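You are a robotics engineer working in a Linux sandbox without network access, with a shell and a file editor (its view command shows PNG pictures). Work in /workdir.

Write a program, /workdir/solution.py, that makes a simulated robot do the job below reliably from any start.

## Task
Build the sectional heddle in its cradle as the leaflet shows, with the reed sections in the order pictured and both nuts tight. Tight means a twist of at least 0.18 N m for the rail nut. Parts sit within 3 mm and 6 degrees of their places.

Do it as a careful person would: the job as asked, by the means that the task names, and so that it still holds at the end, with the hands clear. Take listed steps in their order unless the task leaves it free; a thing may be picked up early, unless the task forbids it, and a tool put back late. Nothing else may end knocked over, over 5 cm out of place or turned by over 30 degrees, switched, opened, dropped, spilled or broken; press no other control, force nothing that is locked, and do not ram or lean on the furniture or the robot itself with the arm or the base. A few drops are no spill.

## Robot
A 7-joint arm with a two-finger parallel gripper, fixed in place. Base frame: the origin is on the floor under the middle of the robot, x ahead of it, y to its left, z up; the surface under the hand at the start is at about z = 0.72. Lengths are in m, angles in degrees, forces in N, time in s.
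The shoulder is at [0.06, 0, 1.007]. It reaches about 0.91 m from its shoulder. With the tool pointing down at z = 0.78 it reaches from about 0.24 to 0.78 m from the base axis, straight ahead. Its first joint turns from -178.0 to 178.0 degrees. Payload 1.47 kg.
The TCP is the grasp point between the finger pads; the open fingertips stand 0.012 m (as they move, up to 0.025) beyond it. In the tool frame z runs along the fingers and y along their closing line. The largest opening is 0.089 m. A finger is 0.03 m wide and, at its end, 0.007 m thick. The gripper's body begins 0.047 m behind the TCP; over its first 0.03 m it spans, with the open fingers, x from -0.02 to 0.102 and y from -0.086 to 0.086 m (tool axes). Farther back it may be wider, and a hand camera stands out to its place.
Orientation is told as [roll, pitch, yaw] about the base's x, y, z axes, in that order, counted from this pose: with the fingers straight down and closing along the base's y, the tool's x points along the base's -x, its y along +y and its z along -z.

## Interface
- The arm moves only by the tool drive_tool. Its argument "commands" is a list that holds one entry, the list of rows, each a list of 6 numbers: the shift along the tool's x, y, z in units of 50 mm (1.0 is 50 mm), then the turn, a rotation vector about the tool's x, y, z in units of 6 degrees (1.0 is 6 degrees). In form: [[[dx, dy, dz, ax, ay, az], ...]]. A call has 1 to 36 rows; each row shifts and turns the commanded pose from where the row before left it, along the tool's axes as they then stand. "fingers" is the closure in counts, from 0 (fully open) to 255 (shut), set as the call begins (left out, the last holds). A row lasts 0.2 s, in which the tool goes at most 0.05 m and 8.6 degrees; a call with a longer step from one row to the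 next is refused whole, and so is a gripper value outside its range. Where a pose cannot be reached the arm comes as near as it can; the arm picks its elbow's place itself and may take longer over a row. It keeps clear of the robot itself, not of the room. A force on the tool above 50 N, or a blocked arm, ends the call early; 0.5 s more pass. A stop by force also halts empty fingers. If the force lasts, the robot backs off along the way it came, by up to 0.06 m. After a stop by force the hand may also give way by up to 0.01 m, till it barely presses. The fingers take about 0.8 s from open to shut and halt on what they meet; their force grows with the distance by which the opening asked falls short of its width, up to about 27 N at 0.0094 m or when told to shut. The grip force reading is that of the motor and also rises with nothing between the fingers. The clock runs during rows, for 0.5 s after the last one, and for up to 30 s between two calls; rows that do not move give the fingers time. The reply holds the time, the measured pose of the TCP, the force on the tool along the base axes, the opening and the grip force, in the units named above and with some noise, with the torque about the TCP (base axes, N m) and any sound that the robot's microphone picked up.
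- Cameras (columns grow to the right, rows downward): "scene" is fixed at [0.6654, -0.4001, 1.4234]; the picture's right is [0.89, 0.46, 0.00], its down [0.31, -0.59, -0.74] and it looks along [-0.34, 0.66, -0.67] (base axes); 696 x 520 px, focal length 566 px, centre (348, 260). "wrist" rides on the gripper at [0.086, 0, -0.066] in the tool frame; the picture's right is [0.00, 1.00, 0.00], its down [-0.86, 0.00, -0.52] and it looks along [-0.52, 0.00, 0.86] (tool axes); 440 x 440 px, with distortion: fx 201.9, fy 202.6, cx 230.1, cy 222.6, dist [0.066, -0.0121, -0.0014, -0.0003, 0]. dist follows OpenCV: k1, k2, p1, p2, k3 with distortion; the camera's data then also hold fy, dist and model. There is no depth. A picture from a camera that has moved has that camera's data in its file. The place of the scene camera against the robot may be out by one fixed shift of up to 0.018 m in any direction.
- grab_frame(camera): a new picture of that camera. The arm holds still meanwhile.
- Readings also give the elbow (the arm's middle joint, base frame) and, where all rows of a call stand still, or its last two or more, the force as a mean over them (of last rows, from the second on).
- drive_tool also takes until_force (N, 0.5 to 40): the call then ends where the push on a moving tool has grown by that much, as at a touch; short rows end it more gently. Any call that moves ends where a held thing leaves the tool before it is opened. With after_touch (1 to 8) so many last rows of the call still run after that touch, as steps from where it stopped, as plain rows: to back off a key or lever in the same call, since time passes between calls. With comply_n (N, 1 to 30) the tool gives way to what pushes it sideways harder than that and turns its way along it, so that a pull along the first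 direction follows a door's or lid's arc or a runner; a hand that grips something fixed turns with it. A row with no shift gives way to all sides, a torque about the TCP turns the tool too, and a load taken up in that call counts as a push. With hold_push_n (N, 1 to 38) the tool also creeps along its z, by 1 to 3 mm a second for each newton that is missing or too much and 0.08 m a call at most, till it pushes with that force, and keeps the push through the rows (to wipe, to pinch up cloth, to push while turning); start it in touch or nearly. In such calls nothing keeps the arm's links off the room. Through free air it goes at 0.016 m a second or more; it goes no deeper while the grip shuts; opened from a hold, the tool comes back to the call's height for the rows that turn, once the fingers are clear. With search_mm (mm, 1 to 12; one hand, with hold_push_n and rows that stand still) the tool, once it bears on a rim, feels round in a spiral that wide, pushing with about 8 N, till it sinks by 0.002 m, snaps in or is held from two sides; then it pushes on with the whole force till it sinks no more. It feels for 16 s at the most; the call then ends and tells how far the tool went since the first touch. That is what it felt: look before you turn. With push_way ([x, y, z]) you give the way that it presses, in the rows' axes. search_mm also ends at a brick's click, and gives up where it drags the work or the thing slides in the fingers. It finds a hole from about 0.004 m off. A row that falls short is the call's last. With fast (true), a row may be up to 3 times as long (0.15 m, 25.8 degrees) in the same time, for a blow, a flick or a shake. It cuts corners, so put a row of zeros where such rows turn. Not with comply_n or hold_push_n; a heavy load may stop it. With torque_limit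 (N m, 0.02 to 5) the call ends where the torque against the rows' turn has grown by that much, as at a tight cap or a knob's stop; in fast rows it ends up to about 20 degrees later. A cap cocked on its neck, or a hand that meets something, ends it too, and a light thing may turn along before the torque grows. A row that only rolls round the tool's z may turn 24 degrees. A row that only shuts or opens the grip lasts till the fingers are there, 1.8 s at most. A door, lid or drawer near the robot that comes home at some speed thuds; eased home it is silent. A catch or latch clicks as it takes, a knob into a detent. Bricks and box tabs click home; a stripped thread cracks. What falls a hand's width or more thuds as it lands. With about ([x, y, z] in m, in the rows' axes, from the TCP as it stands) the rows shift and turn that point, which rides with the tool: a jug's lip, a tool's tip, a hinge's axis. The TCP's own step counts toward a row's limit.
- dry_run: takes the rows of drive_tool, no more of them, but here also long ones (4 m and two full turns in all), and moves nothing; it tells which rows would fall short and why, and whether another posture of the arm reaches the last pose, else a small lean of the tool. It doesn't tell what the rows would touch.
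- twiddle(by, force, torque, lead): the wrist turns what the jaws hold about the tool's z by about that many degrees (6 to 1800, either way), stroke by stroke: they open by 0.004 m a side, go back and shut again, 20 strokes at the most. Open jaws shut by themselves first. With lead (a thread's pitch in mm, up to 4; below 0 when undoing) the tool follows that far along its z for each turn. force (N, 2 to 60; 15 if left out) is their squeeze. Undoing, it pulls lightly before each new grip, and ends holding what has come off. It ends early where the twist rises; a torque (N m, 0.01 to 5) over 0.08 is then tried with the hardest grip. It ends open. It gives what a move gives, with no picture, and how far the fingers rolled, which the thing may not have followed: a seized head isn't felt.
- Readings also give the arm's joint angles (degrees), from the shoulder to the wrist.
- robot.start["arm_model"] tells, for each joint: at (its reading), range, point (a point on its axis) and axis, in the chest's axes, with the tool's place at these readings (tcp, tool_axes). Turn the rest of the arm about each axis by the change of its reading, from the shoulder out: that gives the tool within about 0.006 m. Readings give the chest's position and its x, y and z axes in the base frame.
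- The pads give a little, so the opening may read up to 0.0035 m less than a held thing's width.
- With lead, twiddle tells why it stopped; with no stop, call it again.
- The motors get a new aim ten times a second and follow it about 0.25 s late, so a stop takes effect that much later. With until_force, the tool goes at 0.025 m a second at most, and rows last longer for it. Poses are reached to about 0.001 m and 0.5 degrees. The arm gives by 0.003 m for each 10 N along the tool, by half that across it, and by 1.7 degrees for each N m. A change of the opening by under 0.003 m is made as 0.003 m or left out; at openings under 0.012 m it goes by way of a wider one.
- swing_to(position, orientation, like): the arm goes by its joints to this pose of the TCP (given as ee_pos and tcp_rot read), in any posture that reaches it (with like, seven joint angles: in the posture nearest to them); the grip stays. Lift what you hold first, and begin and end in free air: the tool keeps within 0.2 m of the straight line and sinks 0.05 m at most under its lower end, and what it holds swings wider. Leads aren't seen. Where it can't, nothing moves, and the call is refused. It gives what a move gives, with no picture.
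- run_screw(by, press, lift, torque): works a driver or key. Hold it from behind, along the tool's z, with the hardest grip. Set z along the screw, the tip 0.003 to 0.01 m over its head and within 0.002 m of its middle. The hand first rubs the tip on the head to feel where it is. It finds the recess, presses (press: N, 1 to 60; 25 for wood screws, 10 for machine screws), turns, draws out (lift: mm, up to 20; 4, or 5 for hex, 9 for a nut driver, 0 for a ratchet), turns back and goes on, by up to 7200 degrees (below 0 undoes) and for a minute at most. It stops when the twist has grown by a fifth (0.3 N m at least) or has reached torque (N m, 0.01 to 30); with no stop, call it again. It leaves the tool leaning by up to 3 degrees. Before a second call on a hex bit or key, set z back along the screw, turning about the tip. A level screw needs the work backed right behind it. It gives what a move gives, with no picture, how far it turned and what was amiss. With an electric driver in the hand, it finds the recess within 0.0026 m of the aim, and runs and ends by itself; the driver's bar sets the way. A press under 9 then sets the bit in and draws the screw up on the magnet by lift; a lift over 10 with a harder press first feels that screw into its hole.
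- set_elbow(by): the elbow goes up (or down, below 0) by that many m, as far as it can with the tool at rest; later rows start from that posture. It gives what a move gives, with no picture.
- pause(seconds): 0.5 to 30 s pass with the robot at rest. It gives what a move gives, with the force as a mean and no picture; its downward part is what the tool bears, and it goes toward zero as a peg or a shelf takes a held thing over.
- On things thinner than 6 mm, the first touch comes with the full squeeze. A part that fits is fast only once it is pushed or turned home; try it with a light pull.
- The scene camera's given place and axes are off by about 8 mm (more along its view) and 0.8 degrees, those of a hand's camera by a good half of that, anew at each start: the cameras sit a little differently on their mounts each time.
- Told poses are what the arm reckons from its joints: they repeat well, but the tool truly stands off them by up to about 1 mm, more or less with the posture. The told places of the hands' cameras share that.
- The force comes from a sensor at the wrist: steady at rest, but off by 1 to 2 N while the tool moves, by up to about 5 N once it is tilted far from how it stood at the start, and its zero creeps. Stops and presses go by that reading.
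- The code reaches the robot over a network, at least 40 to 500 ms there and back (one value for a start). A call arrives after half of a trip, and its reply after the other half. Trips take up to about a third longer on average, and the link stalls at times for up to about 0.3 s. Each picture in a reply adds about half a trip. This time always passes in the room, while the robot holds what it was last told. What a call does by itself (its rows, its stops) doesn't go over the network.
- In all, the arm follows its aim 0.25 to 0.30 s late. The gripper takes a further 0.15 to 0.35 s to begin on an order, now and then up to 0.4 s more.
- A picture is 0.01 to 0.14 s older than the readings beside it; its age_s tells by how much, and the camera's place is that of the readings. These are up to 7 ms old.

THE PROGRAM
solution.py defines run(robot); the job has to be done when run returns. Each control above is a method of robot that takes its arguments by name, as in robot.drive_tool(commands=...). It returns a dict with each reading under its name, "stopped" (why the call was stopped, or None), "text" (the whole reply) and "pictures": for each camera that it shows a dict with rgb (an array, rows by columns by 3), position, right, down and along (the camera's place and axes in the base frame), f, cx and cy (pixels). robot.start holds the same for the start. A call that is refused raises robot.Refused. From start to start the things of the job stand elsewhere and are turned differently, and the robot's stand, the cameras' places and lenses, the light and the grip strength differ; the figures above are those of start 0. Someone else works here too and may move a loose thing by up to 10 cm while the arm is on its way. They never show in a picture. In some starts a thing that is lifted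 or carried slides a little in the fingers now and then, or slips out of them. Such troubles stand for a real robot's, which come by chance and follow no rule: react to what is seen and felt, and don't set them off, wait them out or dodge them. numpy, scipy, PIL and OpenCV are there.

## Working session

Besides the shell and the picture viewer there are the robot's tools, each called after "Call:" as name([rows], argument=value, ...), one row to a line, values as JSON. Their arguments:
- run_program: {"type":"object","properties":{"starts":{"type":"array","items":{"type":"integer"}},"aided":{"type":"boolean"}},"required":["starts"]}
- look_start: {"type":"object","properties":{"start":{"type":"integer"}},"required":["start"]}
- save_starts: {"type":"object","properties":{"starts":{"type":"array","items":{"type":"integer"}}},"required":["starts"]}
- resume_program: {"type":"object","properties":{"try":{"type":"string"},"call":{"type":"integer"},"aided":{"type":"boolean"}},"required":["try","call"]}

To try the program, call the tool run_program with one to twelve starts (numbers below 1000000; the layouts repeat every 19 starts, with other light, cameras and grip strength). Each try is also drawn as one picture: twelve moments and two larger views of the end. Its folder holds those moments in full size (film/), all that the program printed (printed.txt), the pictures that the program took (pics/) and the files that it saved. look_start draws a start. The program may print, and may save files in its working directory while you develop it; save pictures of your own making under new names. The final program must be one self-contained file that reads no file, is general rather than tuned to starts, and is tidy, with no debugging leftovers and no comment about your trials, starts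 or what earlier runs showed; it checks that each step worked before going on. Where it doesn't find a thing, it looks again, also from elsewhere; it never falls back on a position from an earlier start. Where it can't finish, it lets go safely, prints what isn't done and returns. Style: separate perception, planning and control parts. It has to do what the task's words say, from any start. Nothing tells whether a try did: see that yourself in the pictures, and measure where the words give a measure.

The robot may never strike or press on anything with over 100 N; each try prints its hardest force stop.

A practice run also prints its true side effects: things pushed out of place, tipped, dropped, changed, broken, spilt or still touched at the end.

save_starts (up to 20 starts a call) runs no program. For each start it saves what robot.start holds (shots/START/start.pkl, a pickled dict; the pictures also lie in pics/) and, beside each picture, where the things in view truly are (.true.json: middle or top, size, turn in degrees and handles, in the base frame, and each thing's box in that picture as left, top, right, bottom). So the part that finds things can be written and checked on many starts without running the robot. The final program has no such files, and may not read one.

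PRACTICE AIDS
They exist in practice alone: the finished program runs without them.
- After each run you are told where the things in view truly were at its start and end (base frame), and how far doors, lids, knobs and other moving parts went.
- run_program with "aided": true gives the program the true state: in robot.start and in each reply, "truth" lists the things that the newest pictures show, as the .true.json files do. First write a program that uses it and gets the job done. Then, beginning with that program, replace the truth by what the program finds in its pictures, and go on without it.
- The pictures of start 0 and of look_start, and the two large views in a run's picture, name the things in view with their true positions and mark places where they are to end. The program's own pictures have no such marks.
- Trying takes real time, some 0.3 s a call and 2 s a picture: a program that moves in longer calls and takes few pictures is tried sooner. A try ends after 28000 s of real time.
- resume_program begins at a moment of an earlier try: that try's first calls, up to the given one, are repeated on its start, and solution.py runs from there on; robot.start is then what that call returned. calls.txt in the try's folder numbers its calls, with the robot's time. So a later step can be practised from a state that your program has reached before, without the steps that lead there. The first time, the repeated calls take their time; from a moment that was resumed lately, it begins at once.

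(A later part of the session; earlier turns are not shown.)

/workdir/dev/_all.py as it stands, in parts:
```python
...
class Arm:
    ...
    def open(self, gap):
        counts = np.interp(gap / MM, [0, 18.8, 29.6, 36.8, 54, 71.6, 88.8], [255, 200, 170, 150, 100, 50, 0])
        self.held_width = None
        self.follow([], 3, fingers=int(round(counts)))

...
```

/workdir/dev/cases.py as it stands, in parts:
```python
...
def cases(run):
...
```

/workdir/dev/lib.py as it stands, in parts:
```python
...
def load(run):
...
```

```bash
cd /workdir; python3 - <<'E'
import pickle
for r in ['013_start0','013_start3','013_start5','013_start8','014_start2','014_start7','014_start8','014_start5']:
    C=pickle.load(open(f'runs/{r}/cases.pkl','rb'));print(r,[(c['name'],c['first'],c['last']) for c in C])
E
sed -n '1,3p;66,72p' runs/013_start5/calls.txt | cut -c1-150; python3 - <<'E'
import pickle
L=pickle.load(open('/workdir/runs/013_start5/log.pkl','rb'))
for i in range(64,72): print(i,L[i][0],L[i][2].get('time'))
E
```

```text
013_start0 [('blue reed', 94, 118), ('white reed', 131, 155), ('white reed', 221, 245), ('post', 289, 314), ('nut', 328, 354)]
013_start3 [('blue reed', 66, 93), ('white reed', 106, 135), ('blue reed', 224, 251), ('post', 265, 293), ('grooved rail', 306, 332), ('nut', 345, 372)]
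013_start5 [('yellow reed', 132, 157), ('yellow reed', 171, 195), ('blue reed', 230, 256), ('post', 269, 295), ('grooved rail', 309, 336), ('nut', 349, 375)]
013_start8 [('yellow reed', 111, 135), ('yellow reed', 148, 176), ('white reed', 188, 215), ('post', 253, 277), ('nut', 290, 319)]
014_start2 [('studded rail', 42, 70)]
014_start7 [('studded rail', 43, 68)]
014_start8 [('studded rail', 45, 76)]
014_start5 [('studded rail', 42, 67)]
1 3.3 s drive_tool
2 5.3 s swing_to
3 6.3 s drive_tool
66 128.8 s drive_tool
67 131.4 s drive_tool
68 131.5 s grab_frame
69 133.4 s drive_tool
70 140.2 s drive_tool
71 140.3 s grab_frame
72 141.8 s drive_tool
64 drive_tool 127.0
65 grab_frame None
66 drive_tool 128.8
67 drive_tool 131.4
68 grab_frame None
69 drive_tool 133.4
70 drive_tool 140.2
71 grab_frame None
```

```bash
cd /workdir && ls -la . src dev runs | head -120 && wc -l src/*.py
```

```text
.:
total 124
drwxr-xr-x 10 agent agent  4096 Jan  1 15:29 .
drwxr-xr-x 22 root  root   4096 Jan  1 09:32 ..
drwxr-xr-x  2 agent agent  4096 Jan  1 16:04 dev
drwxr-xr-x  2 agent agent  4096 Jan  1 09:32 pics
drwxr-xr-x 33 agent agent  4096 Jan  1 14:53 runs
drwxr-xr-x 21 agent agent  4096 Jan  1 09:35 shots
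-rw-r--r--  1 agent agent 83208 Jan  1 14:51 solution.py
drwxr-xr-x  2 agent agent  4096 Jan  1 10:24 src
drwxr-xr-x  2 agent agent  4096 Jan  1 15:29 src_v1
drwxr-xr-x  3 agent agent  4096 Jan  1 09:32 start0
drwxr-xr-x  2 agent agent  4096 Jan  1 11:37 v

dev:
total 368
drwxr-xr-x  2 agent agent  4096 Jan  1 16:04 .
drwxr-xr-x 10 agent agent  4096 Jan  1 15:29 ..
-rw-r--r--  1 agent agent   310 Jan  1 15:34 P_013_start0_0.pkl
-rw-r--r--  1 agent agent   310 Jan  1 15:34 P_013_start0_1.pkl
-rw-r--r--  1 agent agent   344 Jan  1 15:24 P_013_start0_2.pkl
-rw-r--r--  1 agent agent   310 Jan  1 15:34 P_013_start0_3.pkl
-rw-r--r--  1 agent agent   310 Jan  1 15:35 P_013_start0_4.pkl
-rw-r--r--  1 agent agent   310 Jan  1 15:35 P_013_start3_0.pkl
-rw-r--r--  1 agent agent   310 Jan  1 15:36 P_013_start3_1.pkl
-rw-r--r--  1 agent agent   310 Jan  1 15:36 P_013_start3_2.pkl
-rw-r--r--  1 agent agent   310 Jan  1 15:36 P_013_start3_3.pkl
-rw-r--r--  1 agent agent   344 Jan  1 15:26 P_013_start3_4.pkl
-rw-r--r--  1 agent agent   310 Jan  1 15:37 P_013_start3_5.pkl
-rw-r--r--  1 agent agent   310 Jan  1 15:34 P_013_start5_0.pkl
-rw-r--r--  1 agent agent   310 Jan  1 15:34 P_013_start5_1.pkl
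-rw-r--r--  1 agent agent   310 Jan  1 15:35 P_013_start5_2.pkl
-rw-r--r--  1 agent agent   310 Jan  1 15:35 P_013_start5_3.pkl
-rw-r--r--  1 agent agent   344 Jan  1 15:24 P_013_start5_4.pkl
-rw-r--r--  1 agent agent   310 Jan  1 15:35 P_013_start5_5.pkl
-rw-r--r--  1 agent agent   310 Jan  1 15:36 P_013_start8_0.pkl
-rw-r--r--  1 agent agent   310 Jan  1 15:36 P_013_start8_1.pkl
-rw-r--r--  1 agent agent   344 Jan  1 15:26 P_013_start8_2.pkl
-rw-r--r--  1 agent agent   310 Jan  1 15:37 P_013_start8_3.pkl
-rw-r--r--  1 agent agent   310 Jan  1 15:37 P_013_start8_4.pkl
-rw-r--r--  1 agent agent   310 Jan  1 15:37 P_014_start2_0.pkl
-rw-r--r--  1 agent agent   310 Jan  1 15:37 P_014_start5_0.pkl
-rw-r--r--  1 agent agent   310 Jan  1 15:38 P_014_start7_0.pkl
-rw-r--r--  1 agent agent   310 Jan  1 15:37 P_014_start8_0.pkl
-rw-r--r--  1 agent agent 97167 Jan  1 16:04 _all.py
-rw-r--r--  1 agent agent  2615 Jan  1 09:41 ba0.py
-rw-r--r--  1 agent agent  1707 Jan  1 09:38 base0.py
-rwxr-xr-x  1 agent agent  1109 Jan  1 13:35 brief.sh
-rw-r--r--  1 agent agent   406 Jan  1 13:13 build.py
-rw-r--r--  1 agent agent  2377 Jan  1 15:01 cases.py
-rw-r--r--  1 agent agent  2545 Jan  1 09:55 dims.py
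-rw-r--r--  1 agent agent   524 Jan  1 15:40 ed.py
-rw-r--r--  1 agent agent  1712 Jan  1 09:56 leaf.py
-rw-r--r--  1 agent agent  1693 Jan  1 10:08 lib.py
-rw-r--r--  1 agent agent   647 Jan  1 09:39 mont.py
-rw-r--r--  1 agent agent  1890 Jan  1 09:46 rect0.py
-rw-r--r--  1 agent agent  2044 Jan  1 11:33 replay.py
-rwxr-xr-x  1 agent agent   244 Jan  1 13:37 show.sh
-rw-r--r--  1 agent agent  1459 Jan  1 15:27 t_col.py
-rw-r--r--  1 agent agent   753 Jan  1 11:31 t_corr.py
-rw-r--r--  1 agent agent   818 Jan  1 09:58 t_cradle.py
-rw-r--r--  1 agent agent   626 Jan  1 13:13 t_det.py
-rw-r--r--  1 agent agent   771 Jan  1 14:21 t_drop.py
-rw-r--r--  1 agent agent  1536 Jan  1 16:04 t_fall.py
-rw-r--r--  1 agent agent   897 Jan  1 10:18 t_hand.py
-rw-r--r--  1 agent agent  1166 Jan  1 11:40 t_hold.py
-rw-r--r--  1 agent agent   470 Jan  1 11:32 t_inh.py
-rw-r--r--  1 agent agent   629 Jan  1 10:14 t_leaf.py
-rw-r--r--  1 agent agent   506 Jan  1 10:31 t_mot.py
-rw-r--r--  1 agent agent   890 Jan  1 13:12 t_nut.py
-rw-r--r--  1 agent agent   773 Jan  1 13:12 t_nut2.py
-rw-r--r--  1 agent agent  2098 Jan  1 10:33 t_off.py
-rw-r--r--  1 agent agent  2201 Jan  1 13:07 t_plan.py
-rw-r--r--  1 agent agent   557 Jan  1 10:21 t_reach.py
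-rw-r--r--  1 agent agent   792 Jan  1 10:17 t_reed.py
-rw-r--r--  1 agent agent   807 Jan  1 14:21 t_rp.py
-rw-r--r--  1 agent agent   736 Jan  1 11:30 t_slide.py
-rw-r--r--  1 agent agent   510 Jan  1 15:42 t_tint.py
-rw-r--r--  1 agent agent   567 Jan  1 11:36 t_v.py
-rw-r--r--  1 agent agent  2415 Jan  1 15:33 vol.py
-rw-r--r--  1 agent agent    16 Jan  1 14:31 x_all.py
-rw-r--r--  1 agent agent  1833 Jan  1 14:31 x_drop.py
-rw-r--r--  1 agent agent    15 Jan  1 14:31 x_railonly.py
-rw-r--r--  1 agent agent  1242 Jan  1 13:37 x_rec.py
-rw-r--r--  1 agent agent   631 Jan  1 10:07 x_survey.py

runs:
total 132
drwxr-xr-x 33 agent agent 4096 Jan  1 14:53 .
drwxr-xr-x 10 agent agent 4096 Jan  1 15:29 ..
drwxr-xr-x  3 agent agent 4096 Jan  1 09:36 002_start9
drwxr-xr-x  4 agent agent 4096 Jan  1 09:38 003_start0
drwxr-xr-x  4 agent agent 4096 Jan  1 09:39 004_start0
drwxr-xr-x  4 agent agent 4096 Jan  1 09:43 005_start0
drwxr-xr-x  4 agent agent 4096 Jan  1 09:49 006_start0
drwxr-xr-x  4 agent agent 4096 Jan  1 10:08 007_start1
drwxr-xr-x  4 agent agent 4096 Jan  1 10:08 007_start12
drwxr-xr-x  4 agent agent 4096 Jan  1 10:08 007_start18
drwxr-xr-x  4 agent agent 4096 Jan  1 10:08 007_start3
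drwxr-xr-x  4 agent agent 4096 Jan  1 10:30 008_start3
drwxr-xr-x  4 agent agent 4096 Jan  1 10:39 009_start3
drwxr-xr-x  4 agent agent 4096 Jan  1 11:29 010_start3
drwxr-xr-x  4 agent agent 4096 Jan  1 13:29 011_start12
drwxr-xr-x  4 agent agent 4096 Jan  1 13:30 011_start18
drwxr-xr-x  4 agent agent 4096 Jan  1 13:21 011_start2
drwxr-xr-x  4 agent agent 4096 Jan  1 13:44 012_start1
drwxr-xr-x  4 agent agent 4096 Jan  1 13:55 012_start2
drwxr-xr-x  4 agent agent 4096 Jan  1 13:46 012_start4
drwxr-xr-x  4 agent agent 4096 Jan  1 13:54 012_start5
drwxr-xr-x  4 agent agent 4096 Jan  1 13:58 012_start6
drwxr-xr-x  4 agent agent 4096 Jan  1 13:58 012_start7
drwxr-xr-x  4 agent agent 4096 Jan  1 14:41 013_start0
drwxr-xr-x  4 agent agent 4096 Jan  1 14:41 013_start3
drwxr-xr-x  4 agent agent 4096 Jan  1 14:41 013_start5
drwxr-xr-x  4 agent agent 4096 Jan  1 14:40 013_start8
drwxr-xr-x  4 agent agent 4096 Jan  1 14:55 014_start0
drwxr-xr-x  4 agent agent 4096 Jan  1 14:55 014_start2
drwxr-xr-x  4 agent agent 4096 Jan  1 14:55 014_start3
drwxr-xr-x  4 agent agent 4096 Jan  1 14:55 014_start5
drwxr-xr-x  4 agent agent 4096 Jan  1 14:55 014_start7
  132 src/a_head.py
  266 src/b_models.py
  430 src/c_vision.py
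  321 src/d_scene.py
  370 src/e_plan.py
  317 src/f_control.py
  108 src/g_job.py
 1944 total
```

```bash
cd /workdir && cat src/a_*.py src/b_*.py
```

```text
"""Builds the sectional heddle in its cradle, following the leaflet.

The file has five parts: geometry, part models, perception, planning and control; the job itself
comes last. Lengths are in metres and poses are 4 x 4 matrices in the robot's base frame.
"""
import collections
import functools
import itertools

import cv2
import numpy as np
from scipy import fft, ndimage
from scipy.optimize import least_squares, linear_sum_assignment
from scipy.spatial import ConvexHull, cKDTree
from scipy.spatial.transform import Rotation

MM = 0.001
DEG = np.pi / 180
inv = np.linalg.inv
norm = np.linalg.norm


# ======================================================================================
# Geometry
# ======================================================================================

def frame(axes=None, origin=(0, 0, 0)):
    pose = np.eye(4)
    if axes is not None:
        pose[:3, :3] = axes
    pose[:3, 3] = origin
    return pose


def shift(x=0.0, y=0.0, z=0.0):
    return frame(origin=(x, y, z))


def turn(axis, angle):
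    return frame(Rotation.from_euler(axis, angle).as_matrix())


def twist(vector):
    """The pose for a shift and a rotation vector."""
    return frame(Rotation.from_rotvec(vector[3:]).as_matrix(), vector[:3])


def untwist(pose):
    return np.r_[pose[:3, 3], Rotation.from_matrix(pose[:3, :3]).as_rotvec()]


def moved(pose, points):
    return np.asarray(points) @ pose[:3, :3].T + pose[:3, 3]


def unit(vectors):
    return vectors / np.maximum(norm(vectors, axis=-1, keepdims=True), 1e-12)


def wrap(angle):
    return (angle + np.pi) % (2 * np.pi) - np.pi


def heading(pose):
    return np.arctan2(pose[1, 0], pose[0, 0])


def lean(pose):
    return np.arccos(np.clip(pose[2, 2], -1, 1))


def upright(x, y, z, yaw=0.0):
    return shift(x, y, z) @ turn("z", yaw)


def levelled(pose):
    return upright(*pose[:3, 3], heading(pose))


def distance(a, b):
    return norm(a[:3, 3] - b[:3, 3])


def dome(step):
    """Turns that point the x axis level or upward, spread evenly."""
    return [turn("z", yaw) @ turn("y", -rise) for rise in np.arange(0, np.pi / 2 + 1e-6, step)
            for yaw in np.linspace(0, 2 * np.pi, int(2 * np.pi * np.cos(rise) / step) + 1, False)]


class Solid:
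    """A convex body, given by its corners."""

    def __init__(self, corners):
        self.corners = np.array(corners, float)
        self.planes = np.unique(ConvexHull(self.corners).equations.round(7), axis=0)
        self.middle = self.corners.mean(0)
        self.radius = norm(self.corners - self.middle, axis=1).max()

    def clearance(self, points):
        return (points @ self.planes[:, :3].T + self.planes[:, 3]).max(1)

    def hides(self, points, eye, margin):
        """Which of the points the body, grown by the margin, hides from the eye."""
        start = points @ self.planes[:, :3].T + self.planes[:, 3] - margin
        slope = (eye - points) @ self.planes[:, :3].T
        crossing = -start / np.where(np.abs(slope) < 1e-12, 1e-12, slope)
        enter = np.where(slope < 0, crossing, 0).max(1)
        leave = np.where(slope >= 0, crossing, 1).min(1)
        return np.maximum(enter, 0) < np.minimum(leave, 1)

    def skin(self, spacing=5 * MM):
        """Points along all lines between the corners."""
        lines = [np.linspace(a, b, int(norm(b - a) / spacing) + 2)
                 for a, b in itertools.combinations(self.corners, 2)]
        return np.vstack(lines)

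    def cloud(self, spacing=5 * MM):
        """Points all over the body's surface."""
        ranges = [np.linspace(a, b, int((b - a) / spacing) + 2) for a, b in zip(self.corners.min(0), self.corners.max(0))]
        grid = np.stack(np.meshgrid(*ranges), -1).reshape(-1, 3)
        depth = self.clearance(grid)
        return np.vstack([grid[(depth < 1e-6) & (depth > -spacing)], self.skin(spacing)])


def block(xs, ys, zs):
    return list(itertools.product(xs, ys, zs))


def span(half, middle=0.0):
    return middle - half, middle + half


# ======================================================================================
# Part models (origin under the middle of the part, x along it, z up)
# ======================================================================================

class Shape:
    """The edges that a camera sees of a part, and the solids that it consists of."""

    def __init__(self, spacing, is_round=False):
        self.spacing, self.is_round = spacing, is_round
        self.points, self.tangents = np.zeros((0, 3)), np.zeros((0, 3))
        self.edge_ids, self.telling, self.faint = np.zeros(0, int), np.zeros(0, bool), np.zeros(0, bool)
        self.rods, self.solids = [], []

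    def _add(self, points, tangents, telling, faint=False):
        self.faint = np.r_[self.faint, np.full(len(points), faint)]
        self.edge_ids = np.r_[self.edge_ids, np.full(len(points), len(self.points))]
        self.points = np.vstack([self.points, points])
        self.tangents = np.vstack([self.tangents, np.broadcast_to(tangents, points.shape)])
        self.telling = np.r_[self.telling, np.full(len(points), telling)]

    def line(self, a, b, telling=False, faint=False):
        """A search goes by the telling edges, which are level. Faint ones only show against other things."""
        a, b = np.array(a, float), np.array(b, float)
        count = max(4, int(norm(b - a) / self.spacing))
        inset = min(0.25, 1.5 * MM / norm(b - a))
        self._add(a + np.linspace(inset, 1 - inset, count)[:, None] * (b - a), unit(b - a), telling, faint)

    def outline(self, corners, z, telling=False):
        for a, b in zip(corners, corners[1:] + corners[:1]):
            self.line((*a, z), (*b, z), telling)

    def rectangle(self, xs, ys, z, telling=False):
        self.outline([(xs[0], ys[0]), (xs[1], ys[0]), (xs[1], ys[1]), (xs[0], ys[1])], z, telling)

    def ring(self, x, radius, z, telling=False):
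        angles = np.linspace(0, 2 * np.pi, max(16, int(2 * np.pi * radius / self.spacing)), False)
        cos, sin = np.cos(angles), np.sin(angles)
        self._add(np.c_[x + radius * cos, radius * sin, z + 0 * cos], np.c_[-sin, cos, 0 * cos], telling)

    def box(self, xs, ys, zs, telling=False):
        self.rectangle(xs, ys, zs[0])
        self.rectangle(xs, ys, zs[1], telling)
        for x, y in itertools.product(xs, ys):
            self.line((x, y, zs[0]), (x, y, zs[1]))
        self.solids.append(Solid(block(xs, ys, zs)))

    def rod(self, x, radius, zs):
        self.rods.append((np.array([x, 0, zs[0]]), np.array([x, 0, zs[1]]), radius))
        angles = np.arange(12) * np.pi / 6
        self.solids.append(Solid([(x + radius * np.cos(a), radius * np.sin(a), z) for a in angles for z in zs]))

    def edges_from(self, eye):
        """Points, tangents and edge numbers, with the outlines that the rods have from the eye."""
        shown = ~self.faint
        for point, index in zip(self.points[self.faint], np.flatnonzero(self.faint)):
            behind = point + np.outer([0.3 * MM, 0.1], unit(point - eye))
            shown[index] = not any(solid.hides(behind[:1], behind[1], 0)[0] for solid in self.solids)
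        points, tangents, ids = [self.points[shown]], [self.tangents[shown]], [self.edge_ids[shown]]
        for a, b, radius in self.rods:
            axis = unit(b - a)
            out = eye - a - (eye - a) @ axis * axis
            if norm(out) < 2 * radius:
                continue
            cos = radius / norm(out)
            spine = a + np.linspace(0.08, 0.92, max(3, int(norm(b - a) / self.spacing)))[:, None] * (b - a)
            for side in (-1, 1):
                points.append(spine + radius * (cos * unit(out) + side * np.sqrt(1 - cos ** 2) * np.cross(axis, unit(out))))
                tangents.append(np.broadcast_to(axis, spine.shape))
                ids.append(np.full(len(spine), -len(ids)))
        return np.vstack(points), np.vstack(tangents), np.concatenate(ids)

    def cloud(self):
        return np.vstack([solid.cloud() for solid in self.solids])

    def middle(self):
        return (self.cloud.min(0) + self.cloud.max(0)) / 2

    def core(self, count):
        """Points a little under the surface, spread over the whole part."""
        points = np.vstack([solid.middle + 0.7 * (solid.cloud() - solid.middle) for solid in self.solids])
        return points[np.random.default_rng(0).choice(len(points), count)]

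    @property
    def flip(self):
        """The turn that swaps the part's top and bottom."""
        return shift(*self.middle) @ turn("x", np.pi) @ shift(*-self.middle)


CRADLE_FLOOR, CRADLE_WALL = 8 * MM, 13 * MM
RAIL_LENGTH, RAIL_WIDTH, STUDDED_HEIGHT, GROOVED_HEIGHT = 340 * MM, 26 * MM, 26 * MM, 22 * MM
STUD_X, STUD_TOP = 154 * MM, 139 * MM
POCKET_XS = (np.arange(6) - 2.5) * 46 * MM
REED_WIDTH, REED_THICKNESS, REED_HEIGHT, TENON = 44 * MM, 8 * MM, 104 * MM, 15 * MM
POST_RADIUS, POST_HEIGHT, PEG_HEIGHT = 9 * MM, 78 * MM, 24 * MM
NUT_RADIUS, NUT_HEIGHT, NUT_BOSS = 13 * MM, 12 * MM, 3 * MM
RACK_HEIGHT, SLOT_FLOOR = 18 * MM, 3 * MM
SLOT_YS = (np.arange(4) - 1.5) * 75 * MM
LEAFLET_LEAN = 30 * DEG


def cradle_shape():
    shape = Shape(4 * MM)
    shape.box(span(182 * MM), span(35 * MM), (0, CRADLE_FLOOR), telling=True)
    zs = CRADLE_FLOOR, CRADLE_FLOOR + CRADLE_WALL
    tip, inner, outer, gap, side = np.array([141, 170.5, 180.6, 13.5, 23.7]) * MM
    for s in (-1, 1):
        corners = [(s * tip, gap), (s * inner, gap), (s * inner, -gap), (s * tip, -gap),
                   (s * tip, -side), (s * outer, -side), (s * outer, side), (s * tip, side)]
        shape.outline(corners, zs[0])
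        shape.outline(corners, zs[1], telling=True)
        shape.solids += [Solid(block((s * inner, s * outer), span(side), zs)),
                         Solid(block((s * tip, s * outer), (gap, side), zs)),
                         Solid(block((s * tip, s * outer), (-gap, -side), zs))]
    return shape


def studded_rail_shape():
    shape, chamfer = Shape(4 * MM), 4 * MM
    shape.box(span(RAIL_LENGTH / 2), span(RAIL_WIDTH / 2), (chamfer, STUDDED_HEIGHT), telling=True)
    shape.solids.append(Solid(block(span(RAIL_LENGTH / 2 - chamfer), span(RAIL_WIDTH / 2 - chamfer), (0, chamfer))))
    for x in span(STUD_X):
        shape.rod(x, 2.9 * MM, (STUDDED_HEIGHT, STUD_TOP))
    for x in POCKET_XS:
        shape.rectangle(span(18.35 * MM, x), span(4.3 * MM), STUDDED_HEIGHT, telling=True)
    return shape


def grooved_rail_shape():
    shape = Shape(4 * MM)
    shape.box(span(RAIL_LENGTH / 2), span(RAIL_WIDTH / 2), (0, GROOVED_HEIGHT), telling=True)
    for x in span(STUD_X):
        shape.ring(x, 3.4 * MM, GROOVED_HEIGHT, telling=True)
    return shape


def reed_shape():
    shape = Shape(2.5 * MM)
    xs, ys, ridge, tenon = span(REED_WIDTH / 2), span(REED_THICKNESS / 2), span(1.5 * MM), span(18 * MM)
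    bar_top, head, bevel, chamfer = np.array([23, 85, 100, 2]) * MM
    for side, end in itertools.product((0, 1), (-1, 1)):
        shape.line((tenon[side], 4 * MM * end, chamfer), (tenon[side], 4 * MM * end, TENON))
        shape.line((xs[side], 4 * MM * end, TENON), (xs[side], 4 * MM * end, bar_top))
        shape.line((21 * MM * end, ys[side] / 2, bar_top), (21 * MM * end, ys[side] / 2, head))
        shape.line((xs[side], 4 * MM * end, head), (xs[side], 4 * MM * end, bevel))
        shape.line((xs[side], 2.2 * MM * end, head), (xs[side], 4 * MM * end, head))
        shape.line((xs[side], 4 * MM * end, bevel), (xs[side], ridge[1] * end, REED_HEIGHT))
    for side in (0, 1):
        for x, y, z in (tenon, ys, chamfer), (xs, ys, TENON), (xs, ys, bar_top), (xs, ys, bevel), (xs, ridge, REED_HEIGHT):
            shape.line((x[side], y[0], z), (x[side], y[1], z), telling=z >= bevel, faint=True)
        for y, z in (ys, bar_top), (ys, head), (ys, bevel), (ridge, REED_HEIGHT):
            shape.line((xs[0], y[side], z), (xs[1], y[side], z), telling=z >= bevel)
    shape.solids = [Solid(block(tenon, ys, (chamfer, TENON)) + block(span(16.5 * MM), span(2.5 * MM), [0])),
                    Solid(block(xs, ys, (TENON, bar_top))),
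                    Solid(block(span(21 * MM), span(2 * MM), (bar_top, head))),
                    Solid(block(xs, ys, (head, bevel)) + block(xs, ridge, [REED_HEIGHT]))]
    return shape


def round_shape(radius, bottom, top, face, bore):
    shape = Shape(2 * MM, is_round=True)
    shape.rod(0, radius, (bottom, top))
    shape.ring(0, radius, bottom)
    shape.ring(0, face, top, telling=True)
    shape.ring(0, bore, top, telling=True)
    return shape


def nut_shape():
    shape = round_shape(12.7 * MM, NUT_BOSS, NUT_HEIGHT, 12.5 * MM, 2.8 * MM)
    shape.rod(0, 7 * MM, (0, NUT_BOSS))
    shape.ring(0, 7 * MM, 0)
    shape.ring(0, 2.8 * MM, 0)
    return shape


def rack_shape():
    shape = Shape(5 * MM)
    shape.box(span(30 * MM), span(132.5 * MM), (0, RACK_HEIGHT), telling=True)
    return shape


def leaflet_shape():
    """The sheet, leaning back toward +y."""
    shape, rise = Shape(5 * MM), np.array([0, np.sin(LEAFLET_LEAN), np.cos(LEAFLET_LEAN)])
    for low in np.arange(0, 0.31, 0.01):
        shape.solids.append(Solid([s * rise + (x, y, 0) for s in (low, low + 0.01)
                                   for x in span(0.225) for y in (-3 * MM, 5 * MM)]))
    return shape


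CRADLE, STUDDED_RAIL, GROOVED_RAIL = cradle_shape(), studded_rail_shape(), grooved_rail_shape()
REED, RACK, LEAFLET = reed_shape(), rack_shape(), leaflet_shape()
POST = round_shape(8.6 * MM, 0, POST_HEIGHT, 8.2 * MM, 3.2 * MM)
NUT = nut_shape()
PEG = round_shape(3 * MM, 0, PEG_HEIGHT, 3 * MM, 1 * MM)

FINGER_WIDTH, FULL_OPENING = 30 * MM, 89 * MM
TOOL_DOWN = frame(np.diag([-1.0, 1.0, -1.0]))
CAMERA_ON_TOOL = shift(0.0865, 0, -0.066) @ turn("y", -31.17 * DEG) @ turn("z", 90 * DEG)
HAND_BODY = [
    Solid(block(span(20 * MM), span(50 * MM), [-47 * MM]) + block(span(38 * MM), span(52 * MM), [-150 * MM])),
    Solid(block((-60 * MM, -30 * MM), span(18 * MM), (-122 * MM, -80 * MM))),
    Solid(block((-115 * MM, 115 * MM), span(60 * MM), (-290 * MM, -190 * MM))),
]
HAND_CAMERA = Solid(block((70 * MM, 112 * MM), span(15 * MM), (-100 * MM, -55 * MM)))


def fingertip(gap):
    """How far the fingertips stand beyond the TCP at this opening."""
    return np.sqrt((53 * MM) ** 2 - (gap / 2 - 10 * MM) ** 2) - 27.5 * MM


def finger_solids(gap):
    tip, half, solids = fingertip(gap), gap / 2, []
    knuckle = 53 * MM + 0.39 * gap
    for s in (-1, 1):
        solids.append(Solid(block(span(FINGER_WIDTH / 2), (s * half, s * (half + 7 * MM)), (tip - 42 * MM, tip))))
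        solids.append(Solid(block(span(10 * MM), (s * half, s * (half + 14 * MM)), (tip - 50 * MM, tip - 8 * MM))))
        solids.append(Solid(block(span(15 * MM), (s * half, s * (half + 16 * MM)), [tip - 36 * MM])
                            + block(span(15 * MM), [s * half / 2], [-50 * MM])
                            + block(span(8 * MM), [s * knuckle], (-36 * MM - 0.25 * gap, -75 * MM))))
    return solids


@functools.lru_cache(maxsize=None)
def hand_cloud(gap):
    return np.vstack([solid.cloud() for solid in finger_solids(gap) + [HAND_CAMERA]]
                     + [solid.cloud(8 * MM) for solid in HAND_BODY])


class Part:
    """A thing and its pose: in the base frame, or in the tool frame while it is held."""

    def __init__(self, name, shape, pose):
        self.name, self.shape, self.pose = name, shape, pose
        self.held = self.tight = False
        self.tint = None

    @property
    def standing(self):
        return lean(self.pose) < 4 * DEG

    def pose_in(self, view):
        return view.tool @ self.pose if self.held else self.pose


class Seat:
    """Where a part belongs: its pose on a base, and over what height the base guides it there."""

    def __init__(self, name, shape, base, on_base, guided=0.0):
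        self.name, self.shape, self.base, self.on_base, self.guided = name, shape, base, on_base, guided

    @property
    def pose(self):
        return self.base.pose @ self.on_base

    def takes(self, part):
        """Whether the part sits here; a nut may still be on its way down the thread."""
        offset = inv(self.pose) @ part.pose
        height = self.guided - 3 * MM if part.shape is NUT else 3 * MM
        return (part.name == self.name and not part.held and norm(offset[:2, 3]) < 3 * MM
                and -3 * MM < offset[2, 3] < height and lean(offset) < 2.5 * DEG)
```

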